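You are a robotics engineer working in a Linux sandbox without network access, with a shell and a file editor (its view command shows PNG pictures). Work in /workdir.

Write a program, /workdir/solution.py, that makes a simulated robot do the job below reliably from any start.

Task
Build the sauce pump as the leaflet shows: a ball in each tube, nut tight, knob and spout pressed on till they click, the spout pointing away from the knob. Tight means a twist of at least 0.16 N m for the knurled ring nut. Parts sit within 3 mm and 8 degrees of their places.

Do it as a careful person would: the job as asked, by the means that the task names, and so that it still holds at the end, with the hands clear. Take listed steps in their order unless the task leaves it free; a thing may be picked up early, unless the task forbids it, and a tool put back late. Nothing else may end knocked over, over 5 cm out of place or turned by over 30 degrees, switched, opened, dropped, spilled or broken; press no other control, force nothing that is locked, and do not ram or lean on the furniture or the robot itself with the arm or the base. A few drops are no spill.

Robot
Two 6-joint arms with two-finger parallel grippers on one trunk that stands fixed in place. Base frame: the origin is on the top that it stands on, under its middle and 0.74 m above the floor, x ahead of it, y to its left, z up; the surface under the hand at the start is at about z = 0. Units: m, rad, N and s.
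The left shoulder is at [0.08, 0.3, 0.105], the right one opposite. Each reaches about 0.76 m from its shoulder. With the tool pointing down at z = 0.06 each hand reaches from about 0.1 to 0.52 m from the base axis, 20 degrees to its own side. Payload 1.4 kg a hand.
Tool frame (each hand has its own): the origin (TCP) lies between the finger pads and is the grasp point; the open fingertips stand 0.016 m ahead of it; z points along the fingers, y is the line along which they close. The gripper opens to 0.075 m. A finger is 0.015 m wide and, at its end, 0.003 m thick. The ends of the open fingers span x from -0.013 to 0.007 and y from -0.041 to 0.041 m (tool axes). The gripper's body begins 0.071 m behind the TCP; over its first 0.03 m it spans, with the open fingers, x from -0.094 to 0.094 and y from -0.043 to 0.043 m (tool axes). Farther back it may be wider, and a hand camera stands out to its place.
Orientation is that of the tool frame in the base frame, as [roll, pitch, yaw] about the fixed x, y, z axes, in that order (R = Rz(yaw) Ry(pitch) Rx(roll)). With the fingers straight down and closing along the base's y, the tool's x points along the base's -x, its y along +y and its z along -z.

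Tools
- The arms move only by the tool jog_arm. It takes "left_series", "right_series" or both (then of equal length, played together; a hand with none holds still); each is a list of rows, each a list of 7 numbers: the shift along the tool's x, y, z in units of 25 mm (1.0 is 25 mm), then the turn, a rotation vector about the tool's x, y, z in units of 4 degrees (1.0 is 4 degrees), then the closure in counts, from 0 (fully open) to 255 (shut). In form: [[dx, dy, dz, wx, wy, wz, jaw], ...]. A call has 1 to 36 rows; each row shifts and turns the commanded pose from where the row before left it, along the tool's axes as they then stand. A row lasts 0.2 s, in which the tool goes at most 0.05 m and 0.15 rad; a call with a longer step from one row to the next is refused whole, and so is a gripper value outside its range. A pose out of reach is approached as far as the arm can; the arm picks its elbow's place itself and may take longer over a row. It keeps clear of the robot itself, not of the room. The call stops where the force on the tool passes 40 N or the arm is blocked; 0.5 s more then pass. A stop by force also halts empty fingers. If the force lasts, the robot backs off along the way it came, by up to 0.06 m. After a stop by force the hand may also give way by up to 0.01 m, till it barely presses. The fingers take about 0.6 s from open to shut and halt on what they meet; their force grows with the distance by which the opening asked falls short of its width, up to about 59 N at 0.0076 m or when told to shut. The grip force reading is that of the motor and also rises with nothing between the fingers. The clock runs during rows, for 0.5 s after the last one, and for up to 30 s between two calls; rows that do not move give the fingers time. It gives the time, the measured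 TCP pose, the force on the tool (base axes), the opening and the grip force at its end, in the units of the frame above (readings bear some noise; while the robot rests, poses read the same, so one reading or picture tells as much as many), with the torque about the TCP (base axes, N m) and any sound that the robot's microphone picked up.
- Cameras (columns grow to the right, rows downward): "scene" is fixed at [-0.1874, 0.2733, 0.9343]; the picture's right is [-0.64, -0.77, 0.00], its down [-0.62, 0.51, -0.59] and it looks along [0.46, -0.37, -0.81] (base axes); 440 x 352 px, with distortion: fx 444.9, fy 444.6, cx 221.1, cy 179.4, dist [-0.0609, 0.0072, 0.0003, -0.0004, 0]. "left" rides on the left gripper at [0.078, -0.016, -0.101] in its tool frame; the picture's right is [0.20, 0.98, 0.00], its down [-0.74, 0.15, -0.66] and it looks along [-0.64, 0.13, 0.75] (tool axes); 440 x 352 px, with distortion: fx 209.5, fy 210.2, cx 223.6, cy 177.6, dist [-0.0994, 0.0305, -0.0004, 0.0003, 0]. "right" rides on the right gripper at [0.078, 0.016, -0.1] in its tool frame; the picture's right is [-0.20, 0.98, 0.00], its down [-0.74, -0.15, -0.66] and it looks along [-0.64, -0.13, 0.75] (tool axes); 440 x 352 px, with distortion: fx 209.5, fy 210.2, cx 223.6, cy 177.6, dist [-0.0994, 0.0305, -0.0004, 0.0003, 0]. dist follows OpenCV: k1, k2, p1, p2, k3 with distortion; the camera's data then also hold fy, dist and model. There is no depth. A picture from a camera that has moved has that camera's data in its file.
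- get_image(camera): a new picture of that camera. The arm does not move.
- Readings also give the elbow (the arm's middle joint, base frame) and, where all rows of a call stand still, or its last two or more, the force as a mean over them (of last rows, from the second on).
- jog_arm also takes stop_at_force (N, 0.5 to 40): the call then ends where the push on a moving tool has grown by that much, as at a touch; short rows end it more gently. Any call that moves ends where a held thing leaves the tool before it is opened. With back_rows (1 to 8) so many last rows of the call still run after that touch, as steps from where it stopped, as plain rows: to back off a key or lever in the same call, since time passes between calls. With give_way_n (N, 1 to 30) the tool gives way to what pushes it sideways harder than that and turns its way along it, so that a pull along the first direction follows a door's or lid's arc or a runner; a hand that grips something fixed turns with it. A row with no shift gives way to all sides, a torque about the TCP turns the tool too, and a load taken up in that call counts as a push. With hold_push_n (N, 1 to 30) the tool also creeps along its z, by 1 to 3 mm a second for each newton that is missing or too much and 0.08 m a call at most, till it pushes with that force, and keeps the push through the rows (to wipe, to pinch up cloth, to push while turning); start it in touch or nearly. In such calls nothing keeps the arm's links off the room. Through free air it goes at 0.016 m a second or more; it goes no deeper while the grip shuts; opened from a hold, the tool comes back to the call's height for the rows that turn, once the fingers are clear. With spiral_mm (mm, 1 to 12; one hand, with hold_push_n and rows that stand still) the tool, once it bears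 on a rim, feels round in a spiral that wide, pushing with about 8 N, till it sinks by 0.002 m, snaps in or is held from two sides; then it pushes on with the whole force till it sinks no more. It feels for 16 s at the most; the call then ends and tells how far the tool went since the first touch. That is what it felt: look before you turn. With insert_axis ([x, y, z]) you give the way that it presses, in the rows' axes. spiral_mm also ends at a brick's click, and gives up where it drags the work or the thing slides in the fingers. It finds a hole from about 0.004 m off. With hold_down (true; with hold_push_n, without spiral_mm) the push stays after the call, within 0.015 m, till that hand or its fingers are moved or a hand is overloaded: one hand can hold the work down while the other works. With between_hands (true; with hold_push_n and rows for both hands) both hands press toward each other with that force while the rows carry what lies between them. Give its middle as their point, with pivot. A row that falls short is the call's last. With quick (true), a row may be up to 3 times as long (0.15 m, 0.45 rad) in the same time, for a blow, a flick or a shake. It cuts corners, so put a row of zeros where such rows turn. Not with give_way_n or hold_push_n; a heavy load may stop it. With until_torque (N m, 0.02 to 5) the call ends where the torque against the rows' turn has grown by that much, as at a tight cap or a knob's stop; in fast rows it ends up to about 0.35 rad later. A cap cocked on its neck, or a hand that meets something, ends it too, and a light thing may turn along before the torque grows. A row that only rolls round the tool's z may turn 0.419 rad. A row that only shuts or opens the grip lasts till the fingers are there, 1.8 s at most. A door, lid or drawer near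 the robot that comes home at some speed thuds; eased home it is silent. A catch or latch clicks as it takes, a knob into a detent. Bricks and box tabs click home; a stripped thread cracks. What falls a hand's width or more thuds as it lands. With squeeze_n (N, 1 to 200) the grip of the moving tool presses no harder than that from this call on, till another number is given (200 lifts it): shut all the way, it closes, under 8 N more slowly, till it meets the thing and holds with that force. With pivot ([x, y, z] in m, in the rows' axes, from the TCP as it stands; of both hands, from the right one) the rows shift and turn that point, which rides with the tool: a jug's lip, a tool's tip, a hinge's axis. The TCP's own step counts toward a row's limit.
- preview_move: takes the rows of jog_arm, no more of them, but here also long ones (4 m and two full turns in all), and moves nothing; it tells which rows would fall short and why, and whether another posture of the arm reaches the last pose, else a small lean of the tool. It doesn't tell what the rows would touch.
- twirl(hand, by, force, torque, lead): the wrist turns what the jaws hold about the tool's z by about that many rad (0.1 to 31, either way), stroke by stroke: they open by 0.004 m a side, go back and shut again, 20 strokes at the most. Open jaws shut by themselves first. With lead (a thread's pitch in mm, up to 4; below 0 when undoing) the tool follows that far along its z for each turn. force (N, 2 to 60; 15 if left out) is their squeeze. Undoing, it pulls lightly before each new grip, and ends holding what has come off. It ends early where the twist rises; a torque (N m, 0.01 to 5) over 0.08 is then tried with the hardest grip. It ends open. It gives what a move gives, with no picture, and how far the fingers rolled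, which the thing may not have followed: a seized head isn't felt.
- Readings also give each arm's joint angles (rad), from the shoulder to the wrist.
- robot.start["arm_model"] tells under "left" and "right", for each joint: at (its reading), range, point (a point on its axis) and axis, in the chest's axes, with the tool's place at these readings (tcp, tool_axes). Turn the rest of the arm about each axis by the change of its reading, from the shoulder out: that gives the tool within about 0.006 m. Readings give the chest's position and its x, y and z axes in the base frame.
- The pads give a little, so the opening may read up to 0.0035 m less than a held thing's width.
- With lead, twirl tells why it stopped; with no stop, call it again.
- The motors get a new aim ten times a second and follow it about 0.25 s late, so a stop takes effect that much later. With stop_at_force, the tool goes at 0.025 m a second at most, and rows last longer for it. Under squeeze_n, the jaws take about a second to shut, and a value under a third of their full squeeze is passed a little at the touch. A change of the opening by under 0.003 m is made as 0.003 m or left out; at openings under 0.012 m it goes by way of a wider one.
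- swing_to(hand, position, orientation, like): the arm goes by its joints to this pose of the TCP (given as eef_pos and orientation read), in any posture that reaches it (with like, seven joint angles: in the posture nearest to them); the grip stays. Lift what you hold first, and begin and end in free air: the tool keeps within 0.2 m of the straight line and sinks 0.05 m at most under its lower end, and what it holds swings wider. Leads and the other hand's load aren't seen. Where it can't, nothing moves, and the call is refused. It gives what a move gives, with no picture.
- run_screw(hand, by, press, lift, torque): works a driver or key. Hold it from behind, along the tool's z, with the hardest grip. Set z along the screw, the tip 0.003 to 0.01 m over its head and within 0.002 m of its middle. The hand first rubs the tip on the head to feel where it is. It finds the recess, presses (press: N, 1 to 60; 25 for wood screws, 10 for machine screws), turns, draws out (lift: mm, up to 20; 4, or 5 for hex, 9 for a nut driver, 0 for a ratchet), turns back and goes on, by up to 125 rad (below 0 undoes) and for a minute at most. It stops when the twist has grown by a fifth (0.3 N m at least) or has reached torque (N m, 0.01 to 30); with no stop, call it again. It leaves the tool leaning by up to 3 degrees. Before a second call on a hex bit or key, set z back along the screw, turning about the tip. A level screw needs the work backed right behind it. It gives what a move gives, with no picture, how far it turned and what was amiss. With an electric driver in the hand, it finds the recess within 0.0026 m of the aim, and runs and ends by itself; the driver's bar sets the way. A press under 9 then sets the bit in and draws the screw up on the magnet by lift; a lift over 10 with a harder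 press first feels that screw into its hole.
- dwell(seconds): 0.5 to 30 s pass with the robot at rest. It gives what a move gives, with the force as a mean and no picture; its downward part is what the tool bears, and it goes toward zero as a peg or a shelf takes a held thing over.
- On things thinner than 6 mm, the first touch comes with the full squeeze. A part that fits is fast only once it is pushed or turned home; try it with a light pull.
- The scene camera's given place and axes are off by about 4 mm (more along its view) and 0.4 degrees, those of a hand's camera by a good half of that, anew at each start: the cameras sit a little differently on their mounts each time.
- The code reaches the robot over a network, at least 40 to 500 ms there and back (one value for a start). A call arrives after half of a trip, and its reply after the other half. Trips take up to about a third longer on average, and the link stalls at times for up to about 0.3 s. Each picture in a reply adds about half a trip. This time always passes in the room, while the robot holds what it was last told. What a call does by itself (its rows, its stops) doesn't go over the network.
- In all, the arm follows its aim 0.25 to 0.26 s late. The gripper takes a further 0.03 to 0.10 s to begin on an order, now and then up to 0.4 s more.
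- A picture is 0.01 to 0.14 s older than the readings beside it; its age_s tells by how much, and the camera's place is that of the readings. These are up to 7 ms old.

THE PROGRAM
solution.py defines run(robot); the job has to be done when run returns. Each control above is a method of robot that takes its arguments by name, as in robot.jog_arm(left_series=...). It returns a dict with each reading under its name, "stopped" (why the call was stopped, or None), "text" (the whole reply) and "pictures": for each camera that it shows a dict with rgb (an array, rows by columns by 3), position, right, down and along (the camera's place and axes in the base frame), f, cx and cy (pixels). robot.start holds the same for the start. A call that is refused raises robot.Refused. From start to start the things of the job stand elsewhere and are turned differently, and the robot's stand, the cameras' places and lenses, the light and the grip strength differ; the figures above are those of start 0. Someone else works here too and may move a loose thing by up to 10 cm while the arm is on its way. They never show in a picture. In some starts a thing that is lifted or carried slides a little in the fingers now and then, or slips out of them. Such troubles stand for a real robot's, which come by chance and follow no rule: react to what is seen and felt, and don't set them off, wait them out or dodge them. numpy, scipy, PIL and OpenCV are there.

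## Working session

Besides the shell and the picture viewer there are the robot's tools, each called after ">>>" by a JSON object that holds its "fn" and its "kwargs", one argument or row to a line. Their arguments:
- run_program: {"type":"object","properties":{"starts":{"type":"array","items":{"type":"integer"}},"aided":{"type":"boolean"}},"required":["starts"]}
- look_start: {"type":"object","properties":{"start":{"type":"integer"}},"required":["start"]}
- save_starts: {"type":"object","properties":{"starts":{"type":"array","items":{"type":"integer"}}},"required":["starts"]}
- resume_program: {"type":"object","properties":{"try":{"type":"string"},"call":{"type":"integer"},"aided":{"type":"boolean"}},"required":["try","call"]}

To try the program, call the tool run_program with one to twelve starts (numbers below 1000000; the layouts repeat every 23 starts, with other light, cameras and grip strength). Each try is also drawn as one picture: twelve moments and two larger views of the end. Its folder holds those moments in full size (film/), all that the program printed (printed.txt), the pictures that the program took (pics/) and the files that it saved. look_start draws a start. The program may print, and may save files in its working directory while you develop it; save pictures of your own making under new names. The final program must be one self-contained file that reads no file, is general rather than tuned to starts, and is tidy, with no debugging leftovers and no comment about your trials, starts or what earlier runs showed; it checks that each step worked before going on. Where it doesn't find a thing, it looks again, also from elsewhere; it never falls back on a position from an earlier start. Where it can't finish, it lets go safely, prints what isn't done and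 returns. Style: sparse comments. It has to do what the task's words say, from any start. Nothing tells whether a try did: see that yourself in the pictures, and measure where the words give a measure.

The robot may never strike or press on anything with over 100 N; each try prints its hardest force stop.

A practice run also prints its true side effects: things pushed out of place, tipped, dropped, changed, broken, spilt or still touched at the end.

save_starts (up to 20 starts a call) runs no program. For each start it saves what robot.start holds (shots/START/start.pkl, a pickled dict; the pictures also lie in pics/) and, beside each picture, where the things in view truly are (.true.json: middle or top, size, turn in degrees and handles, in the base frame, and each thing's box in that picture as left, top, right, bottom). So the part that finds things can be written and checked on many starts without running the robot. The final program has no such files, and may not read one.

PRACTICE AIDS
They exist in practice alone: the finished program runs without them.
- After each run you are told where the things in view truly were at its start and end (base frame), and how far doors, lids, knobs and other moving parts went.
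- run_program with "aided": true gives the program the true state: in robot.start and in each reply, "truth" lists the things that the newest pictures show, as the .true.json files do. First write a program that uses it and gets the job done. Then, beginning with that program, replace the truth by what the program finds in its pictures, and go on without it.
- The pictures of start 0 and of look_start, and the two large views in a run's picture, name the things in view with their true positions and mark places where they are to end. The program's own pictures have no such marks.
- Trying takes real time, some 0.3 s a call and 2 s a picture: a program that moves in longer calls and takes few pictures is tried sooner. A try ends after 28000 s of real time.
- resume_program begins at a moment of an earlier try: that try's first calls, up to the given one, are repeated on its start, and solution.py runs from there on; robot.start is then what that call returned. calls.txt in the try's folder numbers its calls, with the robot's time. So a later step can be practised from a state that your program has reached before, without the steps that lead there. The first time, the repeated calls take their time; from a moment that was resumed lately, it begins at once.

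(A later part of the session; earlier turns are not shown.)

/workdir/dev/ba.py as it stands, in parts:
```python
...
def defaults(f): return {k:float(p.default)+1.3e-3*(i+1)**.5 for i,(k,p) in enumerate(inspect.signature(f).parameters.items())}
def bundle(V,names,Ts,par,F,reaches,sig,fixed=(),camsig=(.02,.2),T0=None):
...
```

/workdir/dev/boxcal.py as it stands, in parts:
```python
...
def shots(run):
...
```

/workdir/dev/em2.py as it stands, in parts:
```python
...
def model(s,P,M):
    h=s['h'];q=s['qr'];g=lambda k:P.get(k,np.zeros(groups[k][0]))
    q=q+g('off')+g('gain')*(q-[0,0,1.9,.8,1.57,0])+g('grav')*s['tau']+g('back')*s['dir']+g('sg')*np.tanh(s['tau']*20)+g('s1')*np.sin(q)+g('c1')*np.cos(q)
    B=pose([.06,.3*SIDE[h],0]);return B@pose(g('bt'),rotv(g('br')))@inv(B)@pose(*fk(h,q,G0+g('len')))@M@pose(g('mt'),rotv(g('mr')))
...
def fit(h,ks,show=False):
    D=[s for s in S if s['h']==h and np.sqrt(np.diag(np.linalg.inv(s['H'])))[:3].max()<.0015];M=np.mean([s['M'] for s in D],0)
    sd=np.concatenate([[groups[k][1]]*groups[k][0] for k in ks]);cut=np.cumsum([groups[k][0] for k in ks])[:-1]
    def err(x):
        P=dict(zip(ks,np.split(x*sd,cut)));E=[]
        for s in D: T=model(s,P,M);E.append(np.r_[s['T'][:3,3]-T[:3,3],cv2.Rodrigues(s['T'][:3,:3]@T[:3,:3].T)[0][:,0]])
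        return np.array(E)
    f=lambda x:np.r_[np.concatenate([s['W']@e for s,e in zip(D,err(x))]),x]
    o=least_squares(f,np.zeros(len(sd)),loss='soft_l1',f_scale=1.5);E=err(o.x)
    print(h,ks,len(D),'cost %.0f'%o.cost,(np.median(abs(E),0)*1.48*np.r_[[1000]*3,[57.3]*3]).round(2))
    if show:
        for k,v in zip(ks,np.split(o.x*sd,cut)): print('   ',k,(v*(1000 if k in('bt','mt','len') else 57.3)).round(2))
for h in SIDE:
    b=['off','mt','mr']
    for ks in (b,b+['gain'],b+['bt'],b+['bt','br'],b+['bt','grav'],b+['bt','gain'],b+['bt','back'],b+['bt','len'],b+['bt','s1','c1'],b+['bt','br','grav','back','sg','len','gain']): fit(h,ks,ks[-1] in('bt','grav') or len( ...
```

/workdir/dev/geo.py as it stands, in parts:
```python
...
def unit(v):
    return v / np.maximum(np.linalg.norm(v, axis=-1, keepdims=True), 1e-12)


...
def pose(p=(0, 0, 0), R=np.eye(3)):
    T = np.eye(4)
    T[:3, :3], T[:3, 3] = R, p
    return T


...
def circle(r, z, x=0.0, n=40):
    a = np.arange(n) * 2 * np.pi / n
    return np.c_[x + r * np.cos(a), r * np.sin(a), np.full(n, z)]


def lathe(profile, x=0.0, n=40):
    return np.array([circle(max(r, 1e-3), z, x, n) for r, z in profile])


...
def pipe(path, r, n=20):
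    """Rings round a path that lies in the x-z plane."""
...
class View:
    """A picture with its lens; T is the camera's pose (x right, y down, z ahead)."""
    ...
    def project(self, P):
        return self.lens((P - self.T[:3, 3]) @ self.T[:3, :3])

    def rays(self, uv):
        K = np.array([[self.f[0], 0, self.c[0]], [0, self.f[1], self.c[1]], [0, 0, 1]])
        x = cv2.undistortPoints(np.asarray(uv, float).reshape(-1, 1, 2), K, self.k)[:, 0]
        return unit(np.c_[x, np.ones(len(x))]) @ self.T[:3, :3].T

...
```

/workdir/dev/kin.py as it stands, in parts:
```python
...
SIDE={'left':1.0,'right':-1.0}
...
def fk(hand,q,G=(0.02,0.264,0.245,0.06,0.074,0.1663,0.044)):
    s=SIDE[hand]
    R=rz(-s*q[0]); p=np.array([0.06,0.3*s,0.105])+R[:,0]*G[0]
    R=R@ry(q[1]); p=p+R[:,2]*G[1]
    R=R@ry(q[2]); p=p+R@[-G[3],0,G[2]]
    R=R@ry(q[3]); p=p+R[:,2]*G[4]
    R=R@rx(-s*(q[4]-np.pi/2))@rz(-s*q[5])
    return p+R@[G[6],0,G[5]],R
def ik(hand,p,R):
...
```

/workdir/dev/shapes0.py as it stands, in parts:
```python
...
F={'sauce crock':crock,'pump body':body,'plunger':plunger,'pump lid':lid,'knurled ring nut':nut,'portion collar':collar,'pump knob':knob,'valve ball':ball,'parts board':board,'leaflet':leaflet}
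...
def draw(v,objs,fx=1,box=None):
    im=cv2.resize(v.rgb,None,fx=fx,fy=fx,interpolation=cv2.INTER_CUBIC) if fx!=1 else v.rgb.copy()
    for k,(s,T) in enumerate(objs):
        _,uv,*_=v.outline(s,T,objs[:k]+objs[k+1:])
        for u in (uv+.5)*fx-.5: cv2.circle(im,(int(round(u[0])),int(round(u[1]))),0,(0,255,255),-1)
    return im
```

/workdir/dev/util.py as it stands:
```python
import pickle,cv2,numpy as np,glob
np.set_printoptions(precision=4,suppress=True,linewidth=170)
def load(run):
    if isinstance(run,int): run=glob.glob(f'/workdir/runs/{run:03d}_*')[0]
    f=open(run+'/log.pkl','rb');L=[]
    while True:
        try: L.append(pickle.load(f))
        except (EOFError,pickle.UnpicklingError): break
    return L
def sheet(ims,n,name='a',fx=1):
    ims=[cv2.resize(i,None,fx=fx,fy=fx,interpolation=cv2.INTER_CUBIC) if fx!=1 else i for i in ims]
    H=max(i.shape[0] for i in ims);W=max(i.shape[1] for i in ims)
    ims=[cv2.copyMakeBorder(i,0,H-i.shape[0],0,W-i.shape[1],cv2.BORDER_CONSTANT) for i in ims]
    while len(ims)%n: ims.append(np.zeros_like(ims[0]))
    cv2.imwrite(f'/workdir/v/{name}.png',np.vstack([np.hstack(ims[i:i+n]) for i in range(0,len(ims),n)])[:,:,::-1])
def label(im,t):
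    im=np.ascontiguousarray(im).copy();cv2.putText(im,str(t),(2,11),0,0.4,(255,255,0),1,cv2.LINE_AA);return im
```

View /workdir/v/a.png

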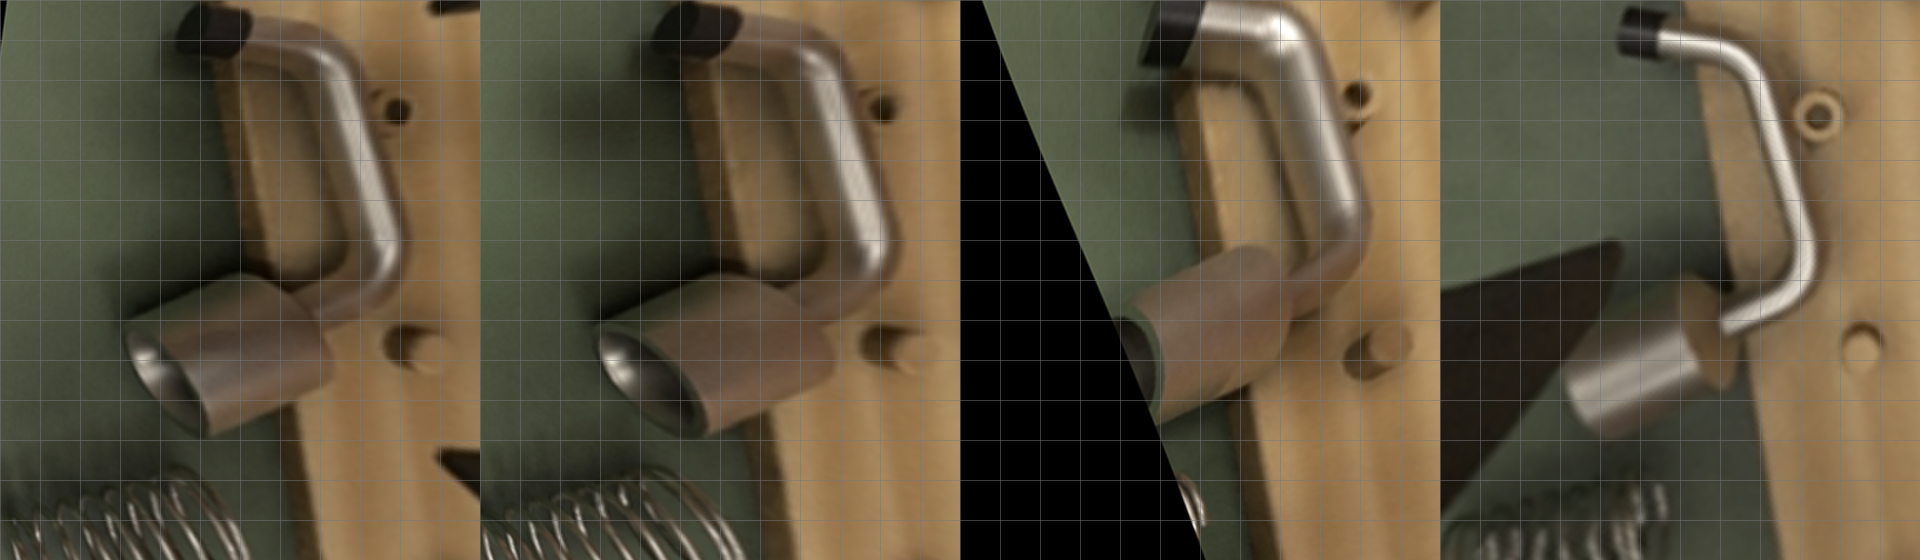

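```bash
cd /workdir/dev; cat >> shapes0.py <<'E'
def fillet(pts,r,n=4):
    pts=np.array(pts,float);out=[pts[0]]
    for a,b,c,k in zip(pts,pts[1:],pts[2:],r):
        t=np.linspace(0,1,n+1)[:,None];p,q=b+unit(a-b)*k,b+unit(c-b)*k
        out+=list((1-t)**2*p+2*t*(1-t)*b+t*t*q)
    return np.array(out+[pts[-1]])
def spout(R=15,ri=12,h=32,hc=36,r=6,z1=65,x2=62,z2=72,x3=74,z3=50,k1=10,k2=10,rc=6.7,lc=10):
    p=fillet([(0,hc),(0,z1),(x2,z2),(x3,z3)],(k1,k2));d=unit(p[-1]-p[-2]);e=p[-1]
    cap=pipe([e,e+d*.01,e+d*lc,e+d*(lc+.01)],[r-.5,rc,rc,.01])
    return [lathe([(ri,8),(ri,0),(R,0),(R,h),(r,hc),(r,hc+.1)],n=32),pipe(p,r),cap]
def spring(R=11.5,w=1.1,turns=8,z0=1,z1=49,flat=.75):
    t=np.linspace(0,1,8*16+1);a=2*np.pi*turns*t
    p=1e-9+2*w*flat;z=np.interp(t*turns,[0,flat,turns-flat,turns],[z0,z0+p,z1-p,z1])
    c=circle(1,0,n=12);rad=np.c_[np.cos(a),np.sin(a),0*a]
    return [(rad*R+np.outer(z,[0,0,1]))[:,None]+w*(c[None,:,:1]*rad[:,None]-c[None,:,1:2]*np.array([0,0,1.]))]
E
cat > sp2.py <<'E'
from ba import *
from boxcal import shots
S=shots(7);out,par,Ts=pickle.load(open('/workdir/dev/ba7b.pkl','rb'));_,mask=pickle.load(open('/workdir/dev/poses7.pkl','rb'))
tr=[o for o in load(7)[0][2]['truth'] if o['name'] in F];names=[o['name'] for o in tr]
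idx=list(range(28,40))+list(range(52,60));V=[]
import em2 as E
from scipy.optimize import least_squares
for i in idx: v=View(S[i]['pic']);v.T=out[i][0];v.free=mask['right'];V.append(v)
a=np.radians(24);R=np.c_[[-np.sin(a),np.cos(a),0],[0,0,1],[np.cos(a),np.sin(a),0]]
F['spout']=spout;par['spout']=defaults(spout);names.append('spout');Ts.append(pose([.349,-.429,.015],R))
for k,i in enumerate(idx):
    if 36<=i<40: V[k].T=E.predict(E.S[i])
fixed=[n for n in par if n!='spout']
objs=bundle(V,names,Ts,par,F,(6,5,5,4,4,3,3,3,2,2,2,1.5,1.5),{0:[1e-5]*6,'spout':[.003]*3+[.1]*3},fixed=fixed,camsig=(.001,.005))
print(Ts[-1])
pickle.dump(([v.T for v in V],idx),open('sp2.pkl','wb'))
def crop(v,objs,c):
    u=v.project(np.array([c]))[0];x,y=np.maximum((u-[70,55]).astype(int),0);return draw(v,objs,4)[y*4:y*4+440,x*4:x*4+560]
sheet([crop(V[k],objs,[.36,-.4,.015]) for k in (12,13,14,19)]+[crop(V[k],objs,[.335,-.47,.015]) for k in (8,9)],3)
E
python3 - <<'E'
s=open('em2.py').read()
s=s[:s.index("for h in SIDE:\n    b=")].replace("    if show:","    if show is None: return dict(zip(ks,np.split(o.x*sd,cut))),M\n    if show:")
s+="PP,MM=fit('right',['off','mt','mr','bt','br','grav','back','len'],None)\ndef predict(s): return model(s,PP,MM)\n"
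open('em2.py','w').write(s)
E
python3 sp2.py | tail -5
```

```text
spout R=15.0 ri=12.4 h=29.8 hc=36.6 r=5.4 z1=61.2 x2=57.5 z2=69.2 x3=69.9 z3=50.8 k1=13.2 k2=9.5 rc=6.0 lc=9.8
[[-0.4171 -0.032   0.9083  0.3466]
 [ 0.9088 -0.0067  0.4171 -0.4279]
 [-0.0073  0.9995  0.0319  0.0155]
 [ 0.      0.      0.      1.    ]]
```

View /workdir/v/a.png

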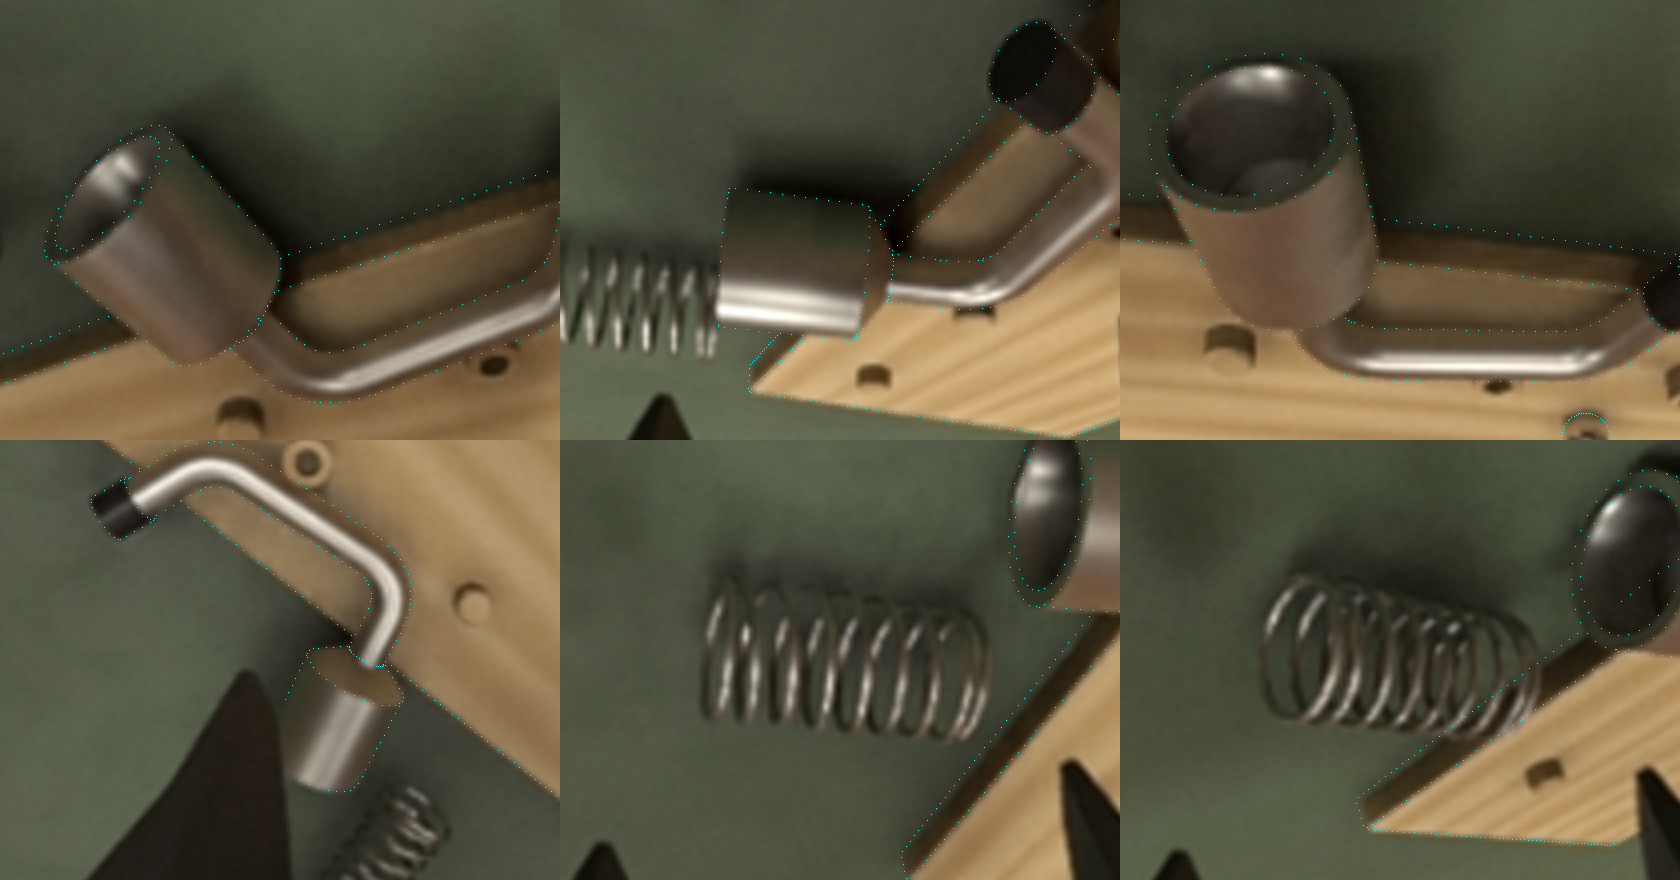

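```bash
cd /workdir
python3 -c "
import sys;sys.path.insert(0,'dev')
from ba import *
for i,pts in ((0,[(267,312),(267,335),(243,316),(291,316)]),(1,[(270,303)]),(3,[(278,322)]),(9,[(122,258)])):
    v=View(pickle.load(open(f'shots/{i}/start.pkl','rb'))['pictures']['scene']);d=v.rays(pts);o=v.T[:3,3]
    for z in (0.02,):print(i,o+d*((z-o[2])/d[:,2])[:,None])
# pole: triangulate as planes
N=[];D=[]
for i,pts in ((0,[(267,300),(415,250)]),(1,[(270,295),(400,303)]),(3,[(278,305),(420,160)]),(9,[(120,258),(10,285)]),(5,[(275,278),(370,135)]),(8,[(221,255),(228,345)])):
    v=View(pickle.load(open(f'shots/{i}/start.pkl','rb'))['pictures']['scene']);d=v.rays(pts);n=unit(np.cross(*d));N.append(n);D.append(n@v.T[:3,3])
N=np.array(N);D=np.array(D)
for z in (0.05,.2,.4,.6): print(z,np.linalg.lstsq(N[:,:2],D-N[:,2]*z,rcond=None)[:2])
# stiffness
from kin import *
L=load(7);A=[];B=[]
for n,a,r in L:
    if n=='swing_to':
        h=a['hand'];qc=ik(h,np.array(a['position']),Ro.from_euler('xyz',a['orientation']).as_matrix());q=ik(h,np.array(r[h+'_eef_pos']),Ro.from_euler('xyz',r[h+'_orientation']).as_matrix())
        p,R=fk(h,q);J=np.array([np.r_[(fk(h,q+e)[0]-p),Ro.from_matrix(fk(h,q+e)[1]@R.T).as_rotvec()]/1e-6 for e in np.eye(6)*1e-6])
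        A.append(qc-q);B.append(J@np.r_[r[h+'_ft_force'],r[h+'_wrist_torque']])
A=np.array(A);B=np.array(B)
for j in range(6): print(j,np.polyfit(A[:,j],B[:,j],1),np.corrcoef(A[:,j],B[:,j])[0,1].round(2),np.percentile(np.degrees(A[:,j]),[5,25,50,75,95]))
"
python3 -c "
import cv2,numpy as np
ims=[cv2.resize(cv2.imread(f'shots/{i}/pics/000_scene.png'),None,fx=1.4,fy=1.4,interpolation=cv2.INTER_CUBIC) for i in (25,21,24)]
cv2.imwrite('v/a.png',np.hstack(ims))"
```

```text
0 [[ 0.0004 -0.0062  0.02  ]
 [-0.0351  0.0266  0.02  ]
 [ 0.0261  0.0383  0.02  ]
 [-0.038  -0.039   0.02  ]]
1 [[-0.0064 -0.0012  0.02  ]]
3 [[-0.0228  0.0006  0.02  ]]
9 [[-0.003   0.0044  0.02  ]]
0.05 (array([ 0.0019, -0.0084]), array([0.0003]))
0.2 (array([-0.0434, -0.0043]), array([0.0002]))
0.4 (array([-0.1037,  0.0011]), array([0.0002]))
0.6 (array([-0.164 ,  0.0065]), array([0.0005]))
0 [-40.3895  -0.0022] -0.47 [-0.479  -0.1754  0.0061  0.1731  0.3865]
1 [61.654   0.2868] 0.71 [-0.9614 -0.5241  0.0145  0.325   0.6459]
2 [-129.5941    0.0676] -0.89 [-1.0197 -0.7501  0.1074  0.6884  0.9255]
3 [94.6611 -0.019 ] 0.67 [-0.6504 -0.383   0.1856  0.4852  0.8256]
4 [ 6.706  -0.0064] 0.31 [-0.812  -0.3636  0.0573  0.3824  0.6327]
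5 [-8.363   0.0053] -0.43 [-0.6185 -0.3687 -0.119   0.3119  0.6307]
```

View /workdir/v/a.png

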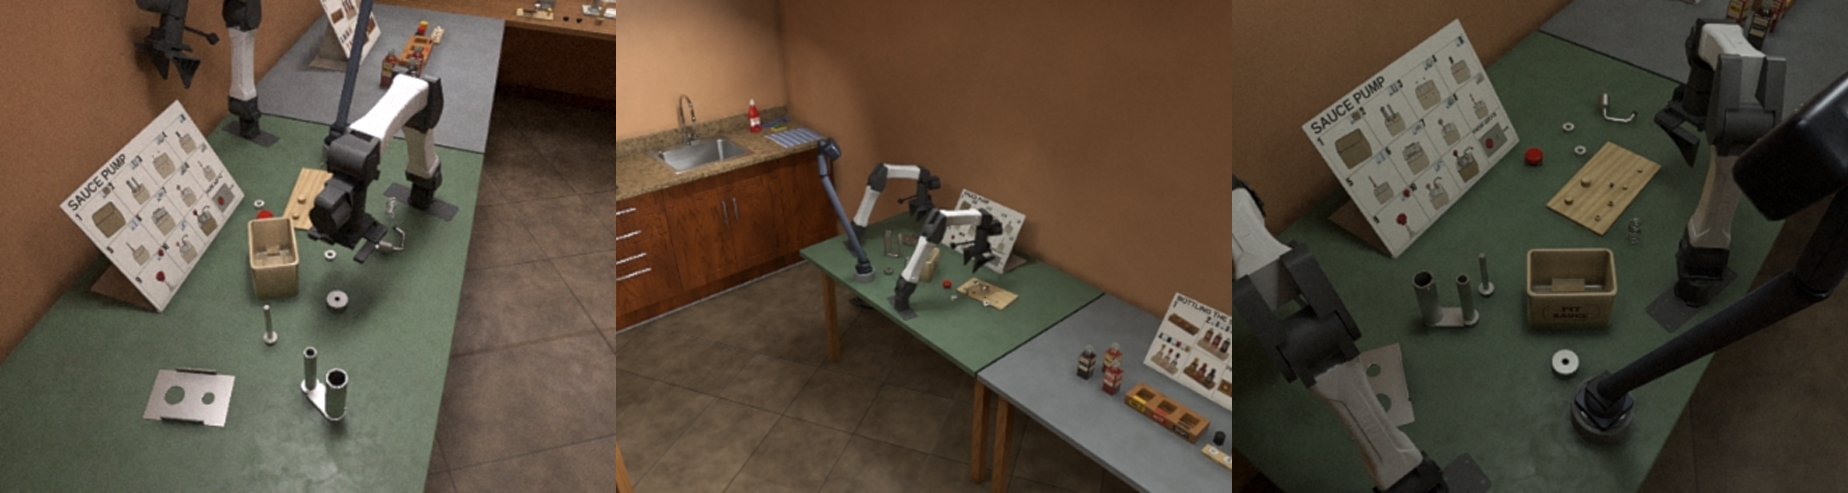

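```bash
cd /workdir; ls; ls dev runs; wc -l dev/*.py
```

```text
dev
pics
runs
shots
solution.py
start0
v
dev:
ba.py
ba2.py
ba7.pkl
ba7b.pkl
boxcal.py
em.py
em2.py
em7.pkl
fing.py
fing2.py
geo.py
kin.py
log.py
poses7.pkl
shapes0.py
sp.py
sp2.pkl
sp2.py
t1.py
t2.py
util.py

runs:
002_start1
004_start0
005_start0
006_start0
007_start0
008_start23
   49 dev/ba.py
   10 dev/ba2.py
   47 dev/boxcal.py
   22 dev/em.py
   30 dev/em2.py
   18 dev/fing.py
   40 dev/fing2.py
  176 dev/geo.py
   31 dev/kin.py
   10 dev/log.py
   44 dev/shapes0.py
   10 dev/sp.py
   19 dev/sp2.py
    9 dev/t1.py
   48 dev/t2.py
   17 dev/util.py
  580 total
```

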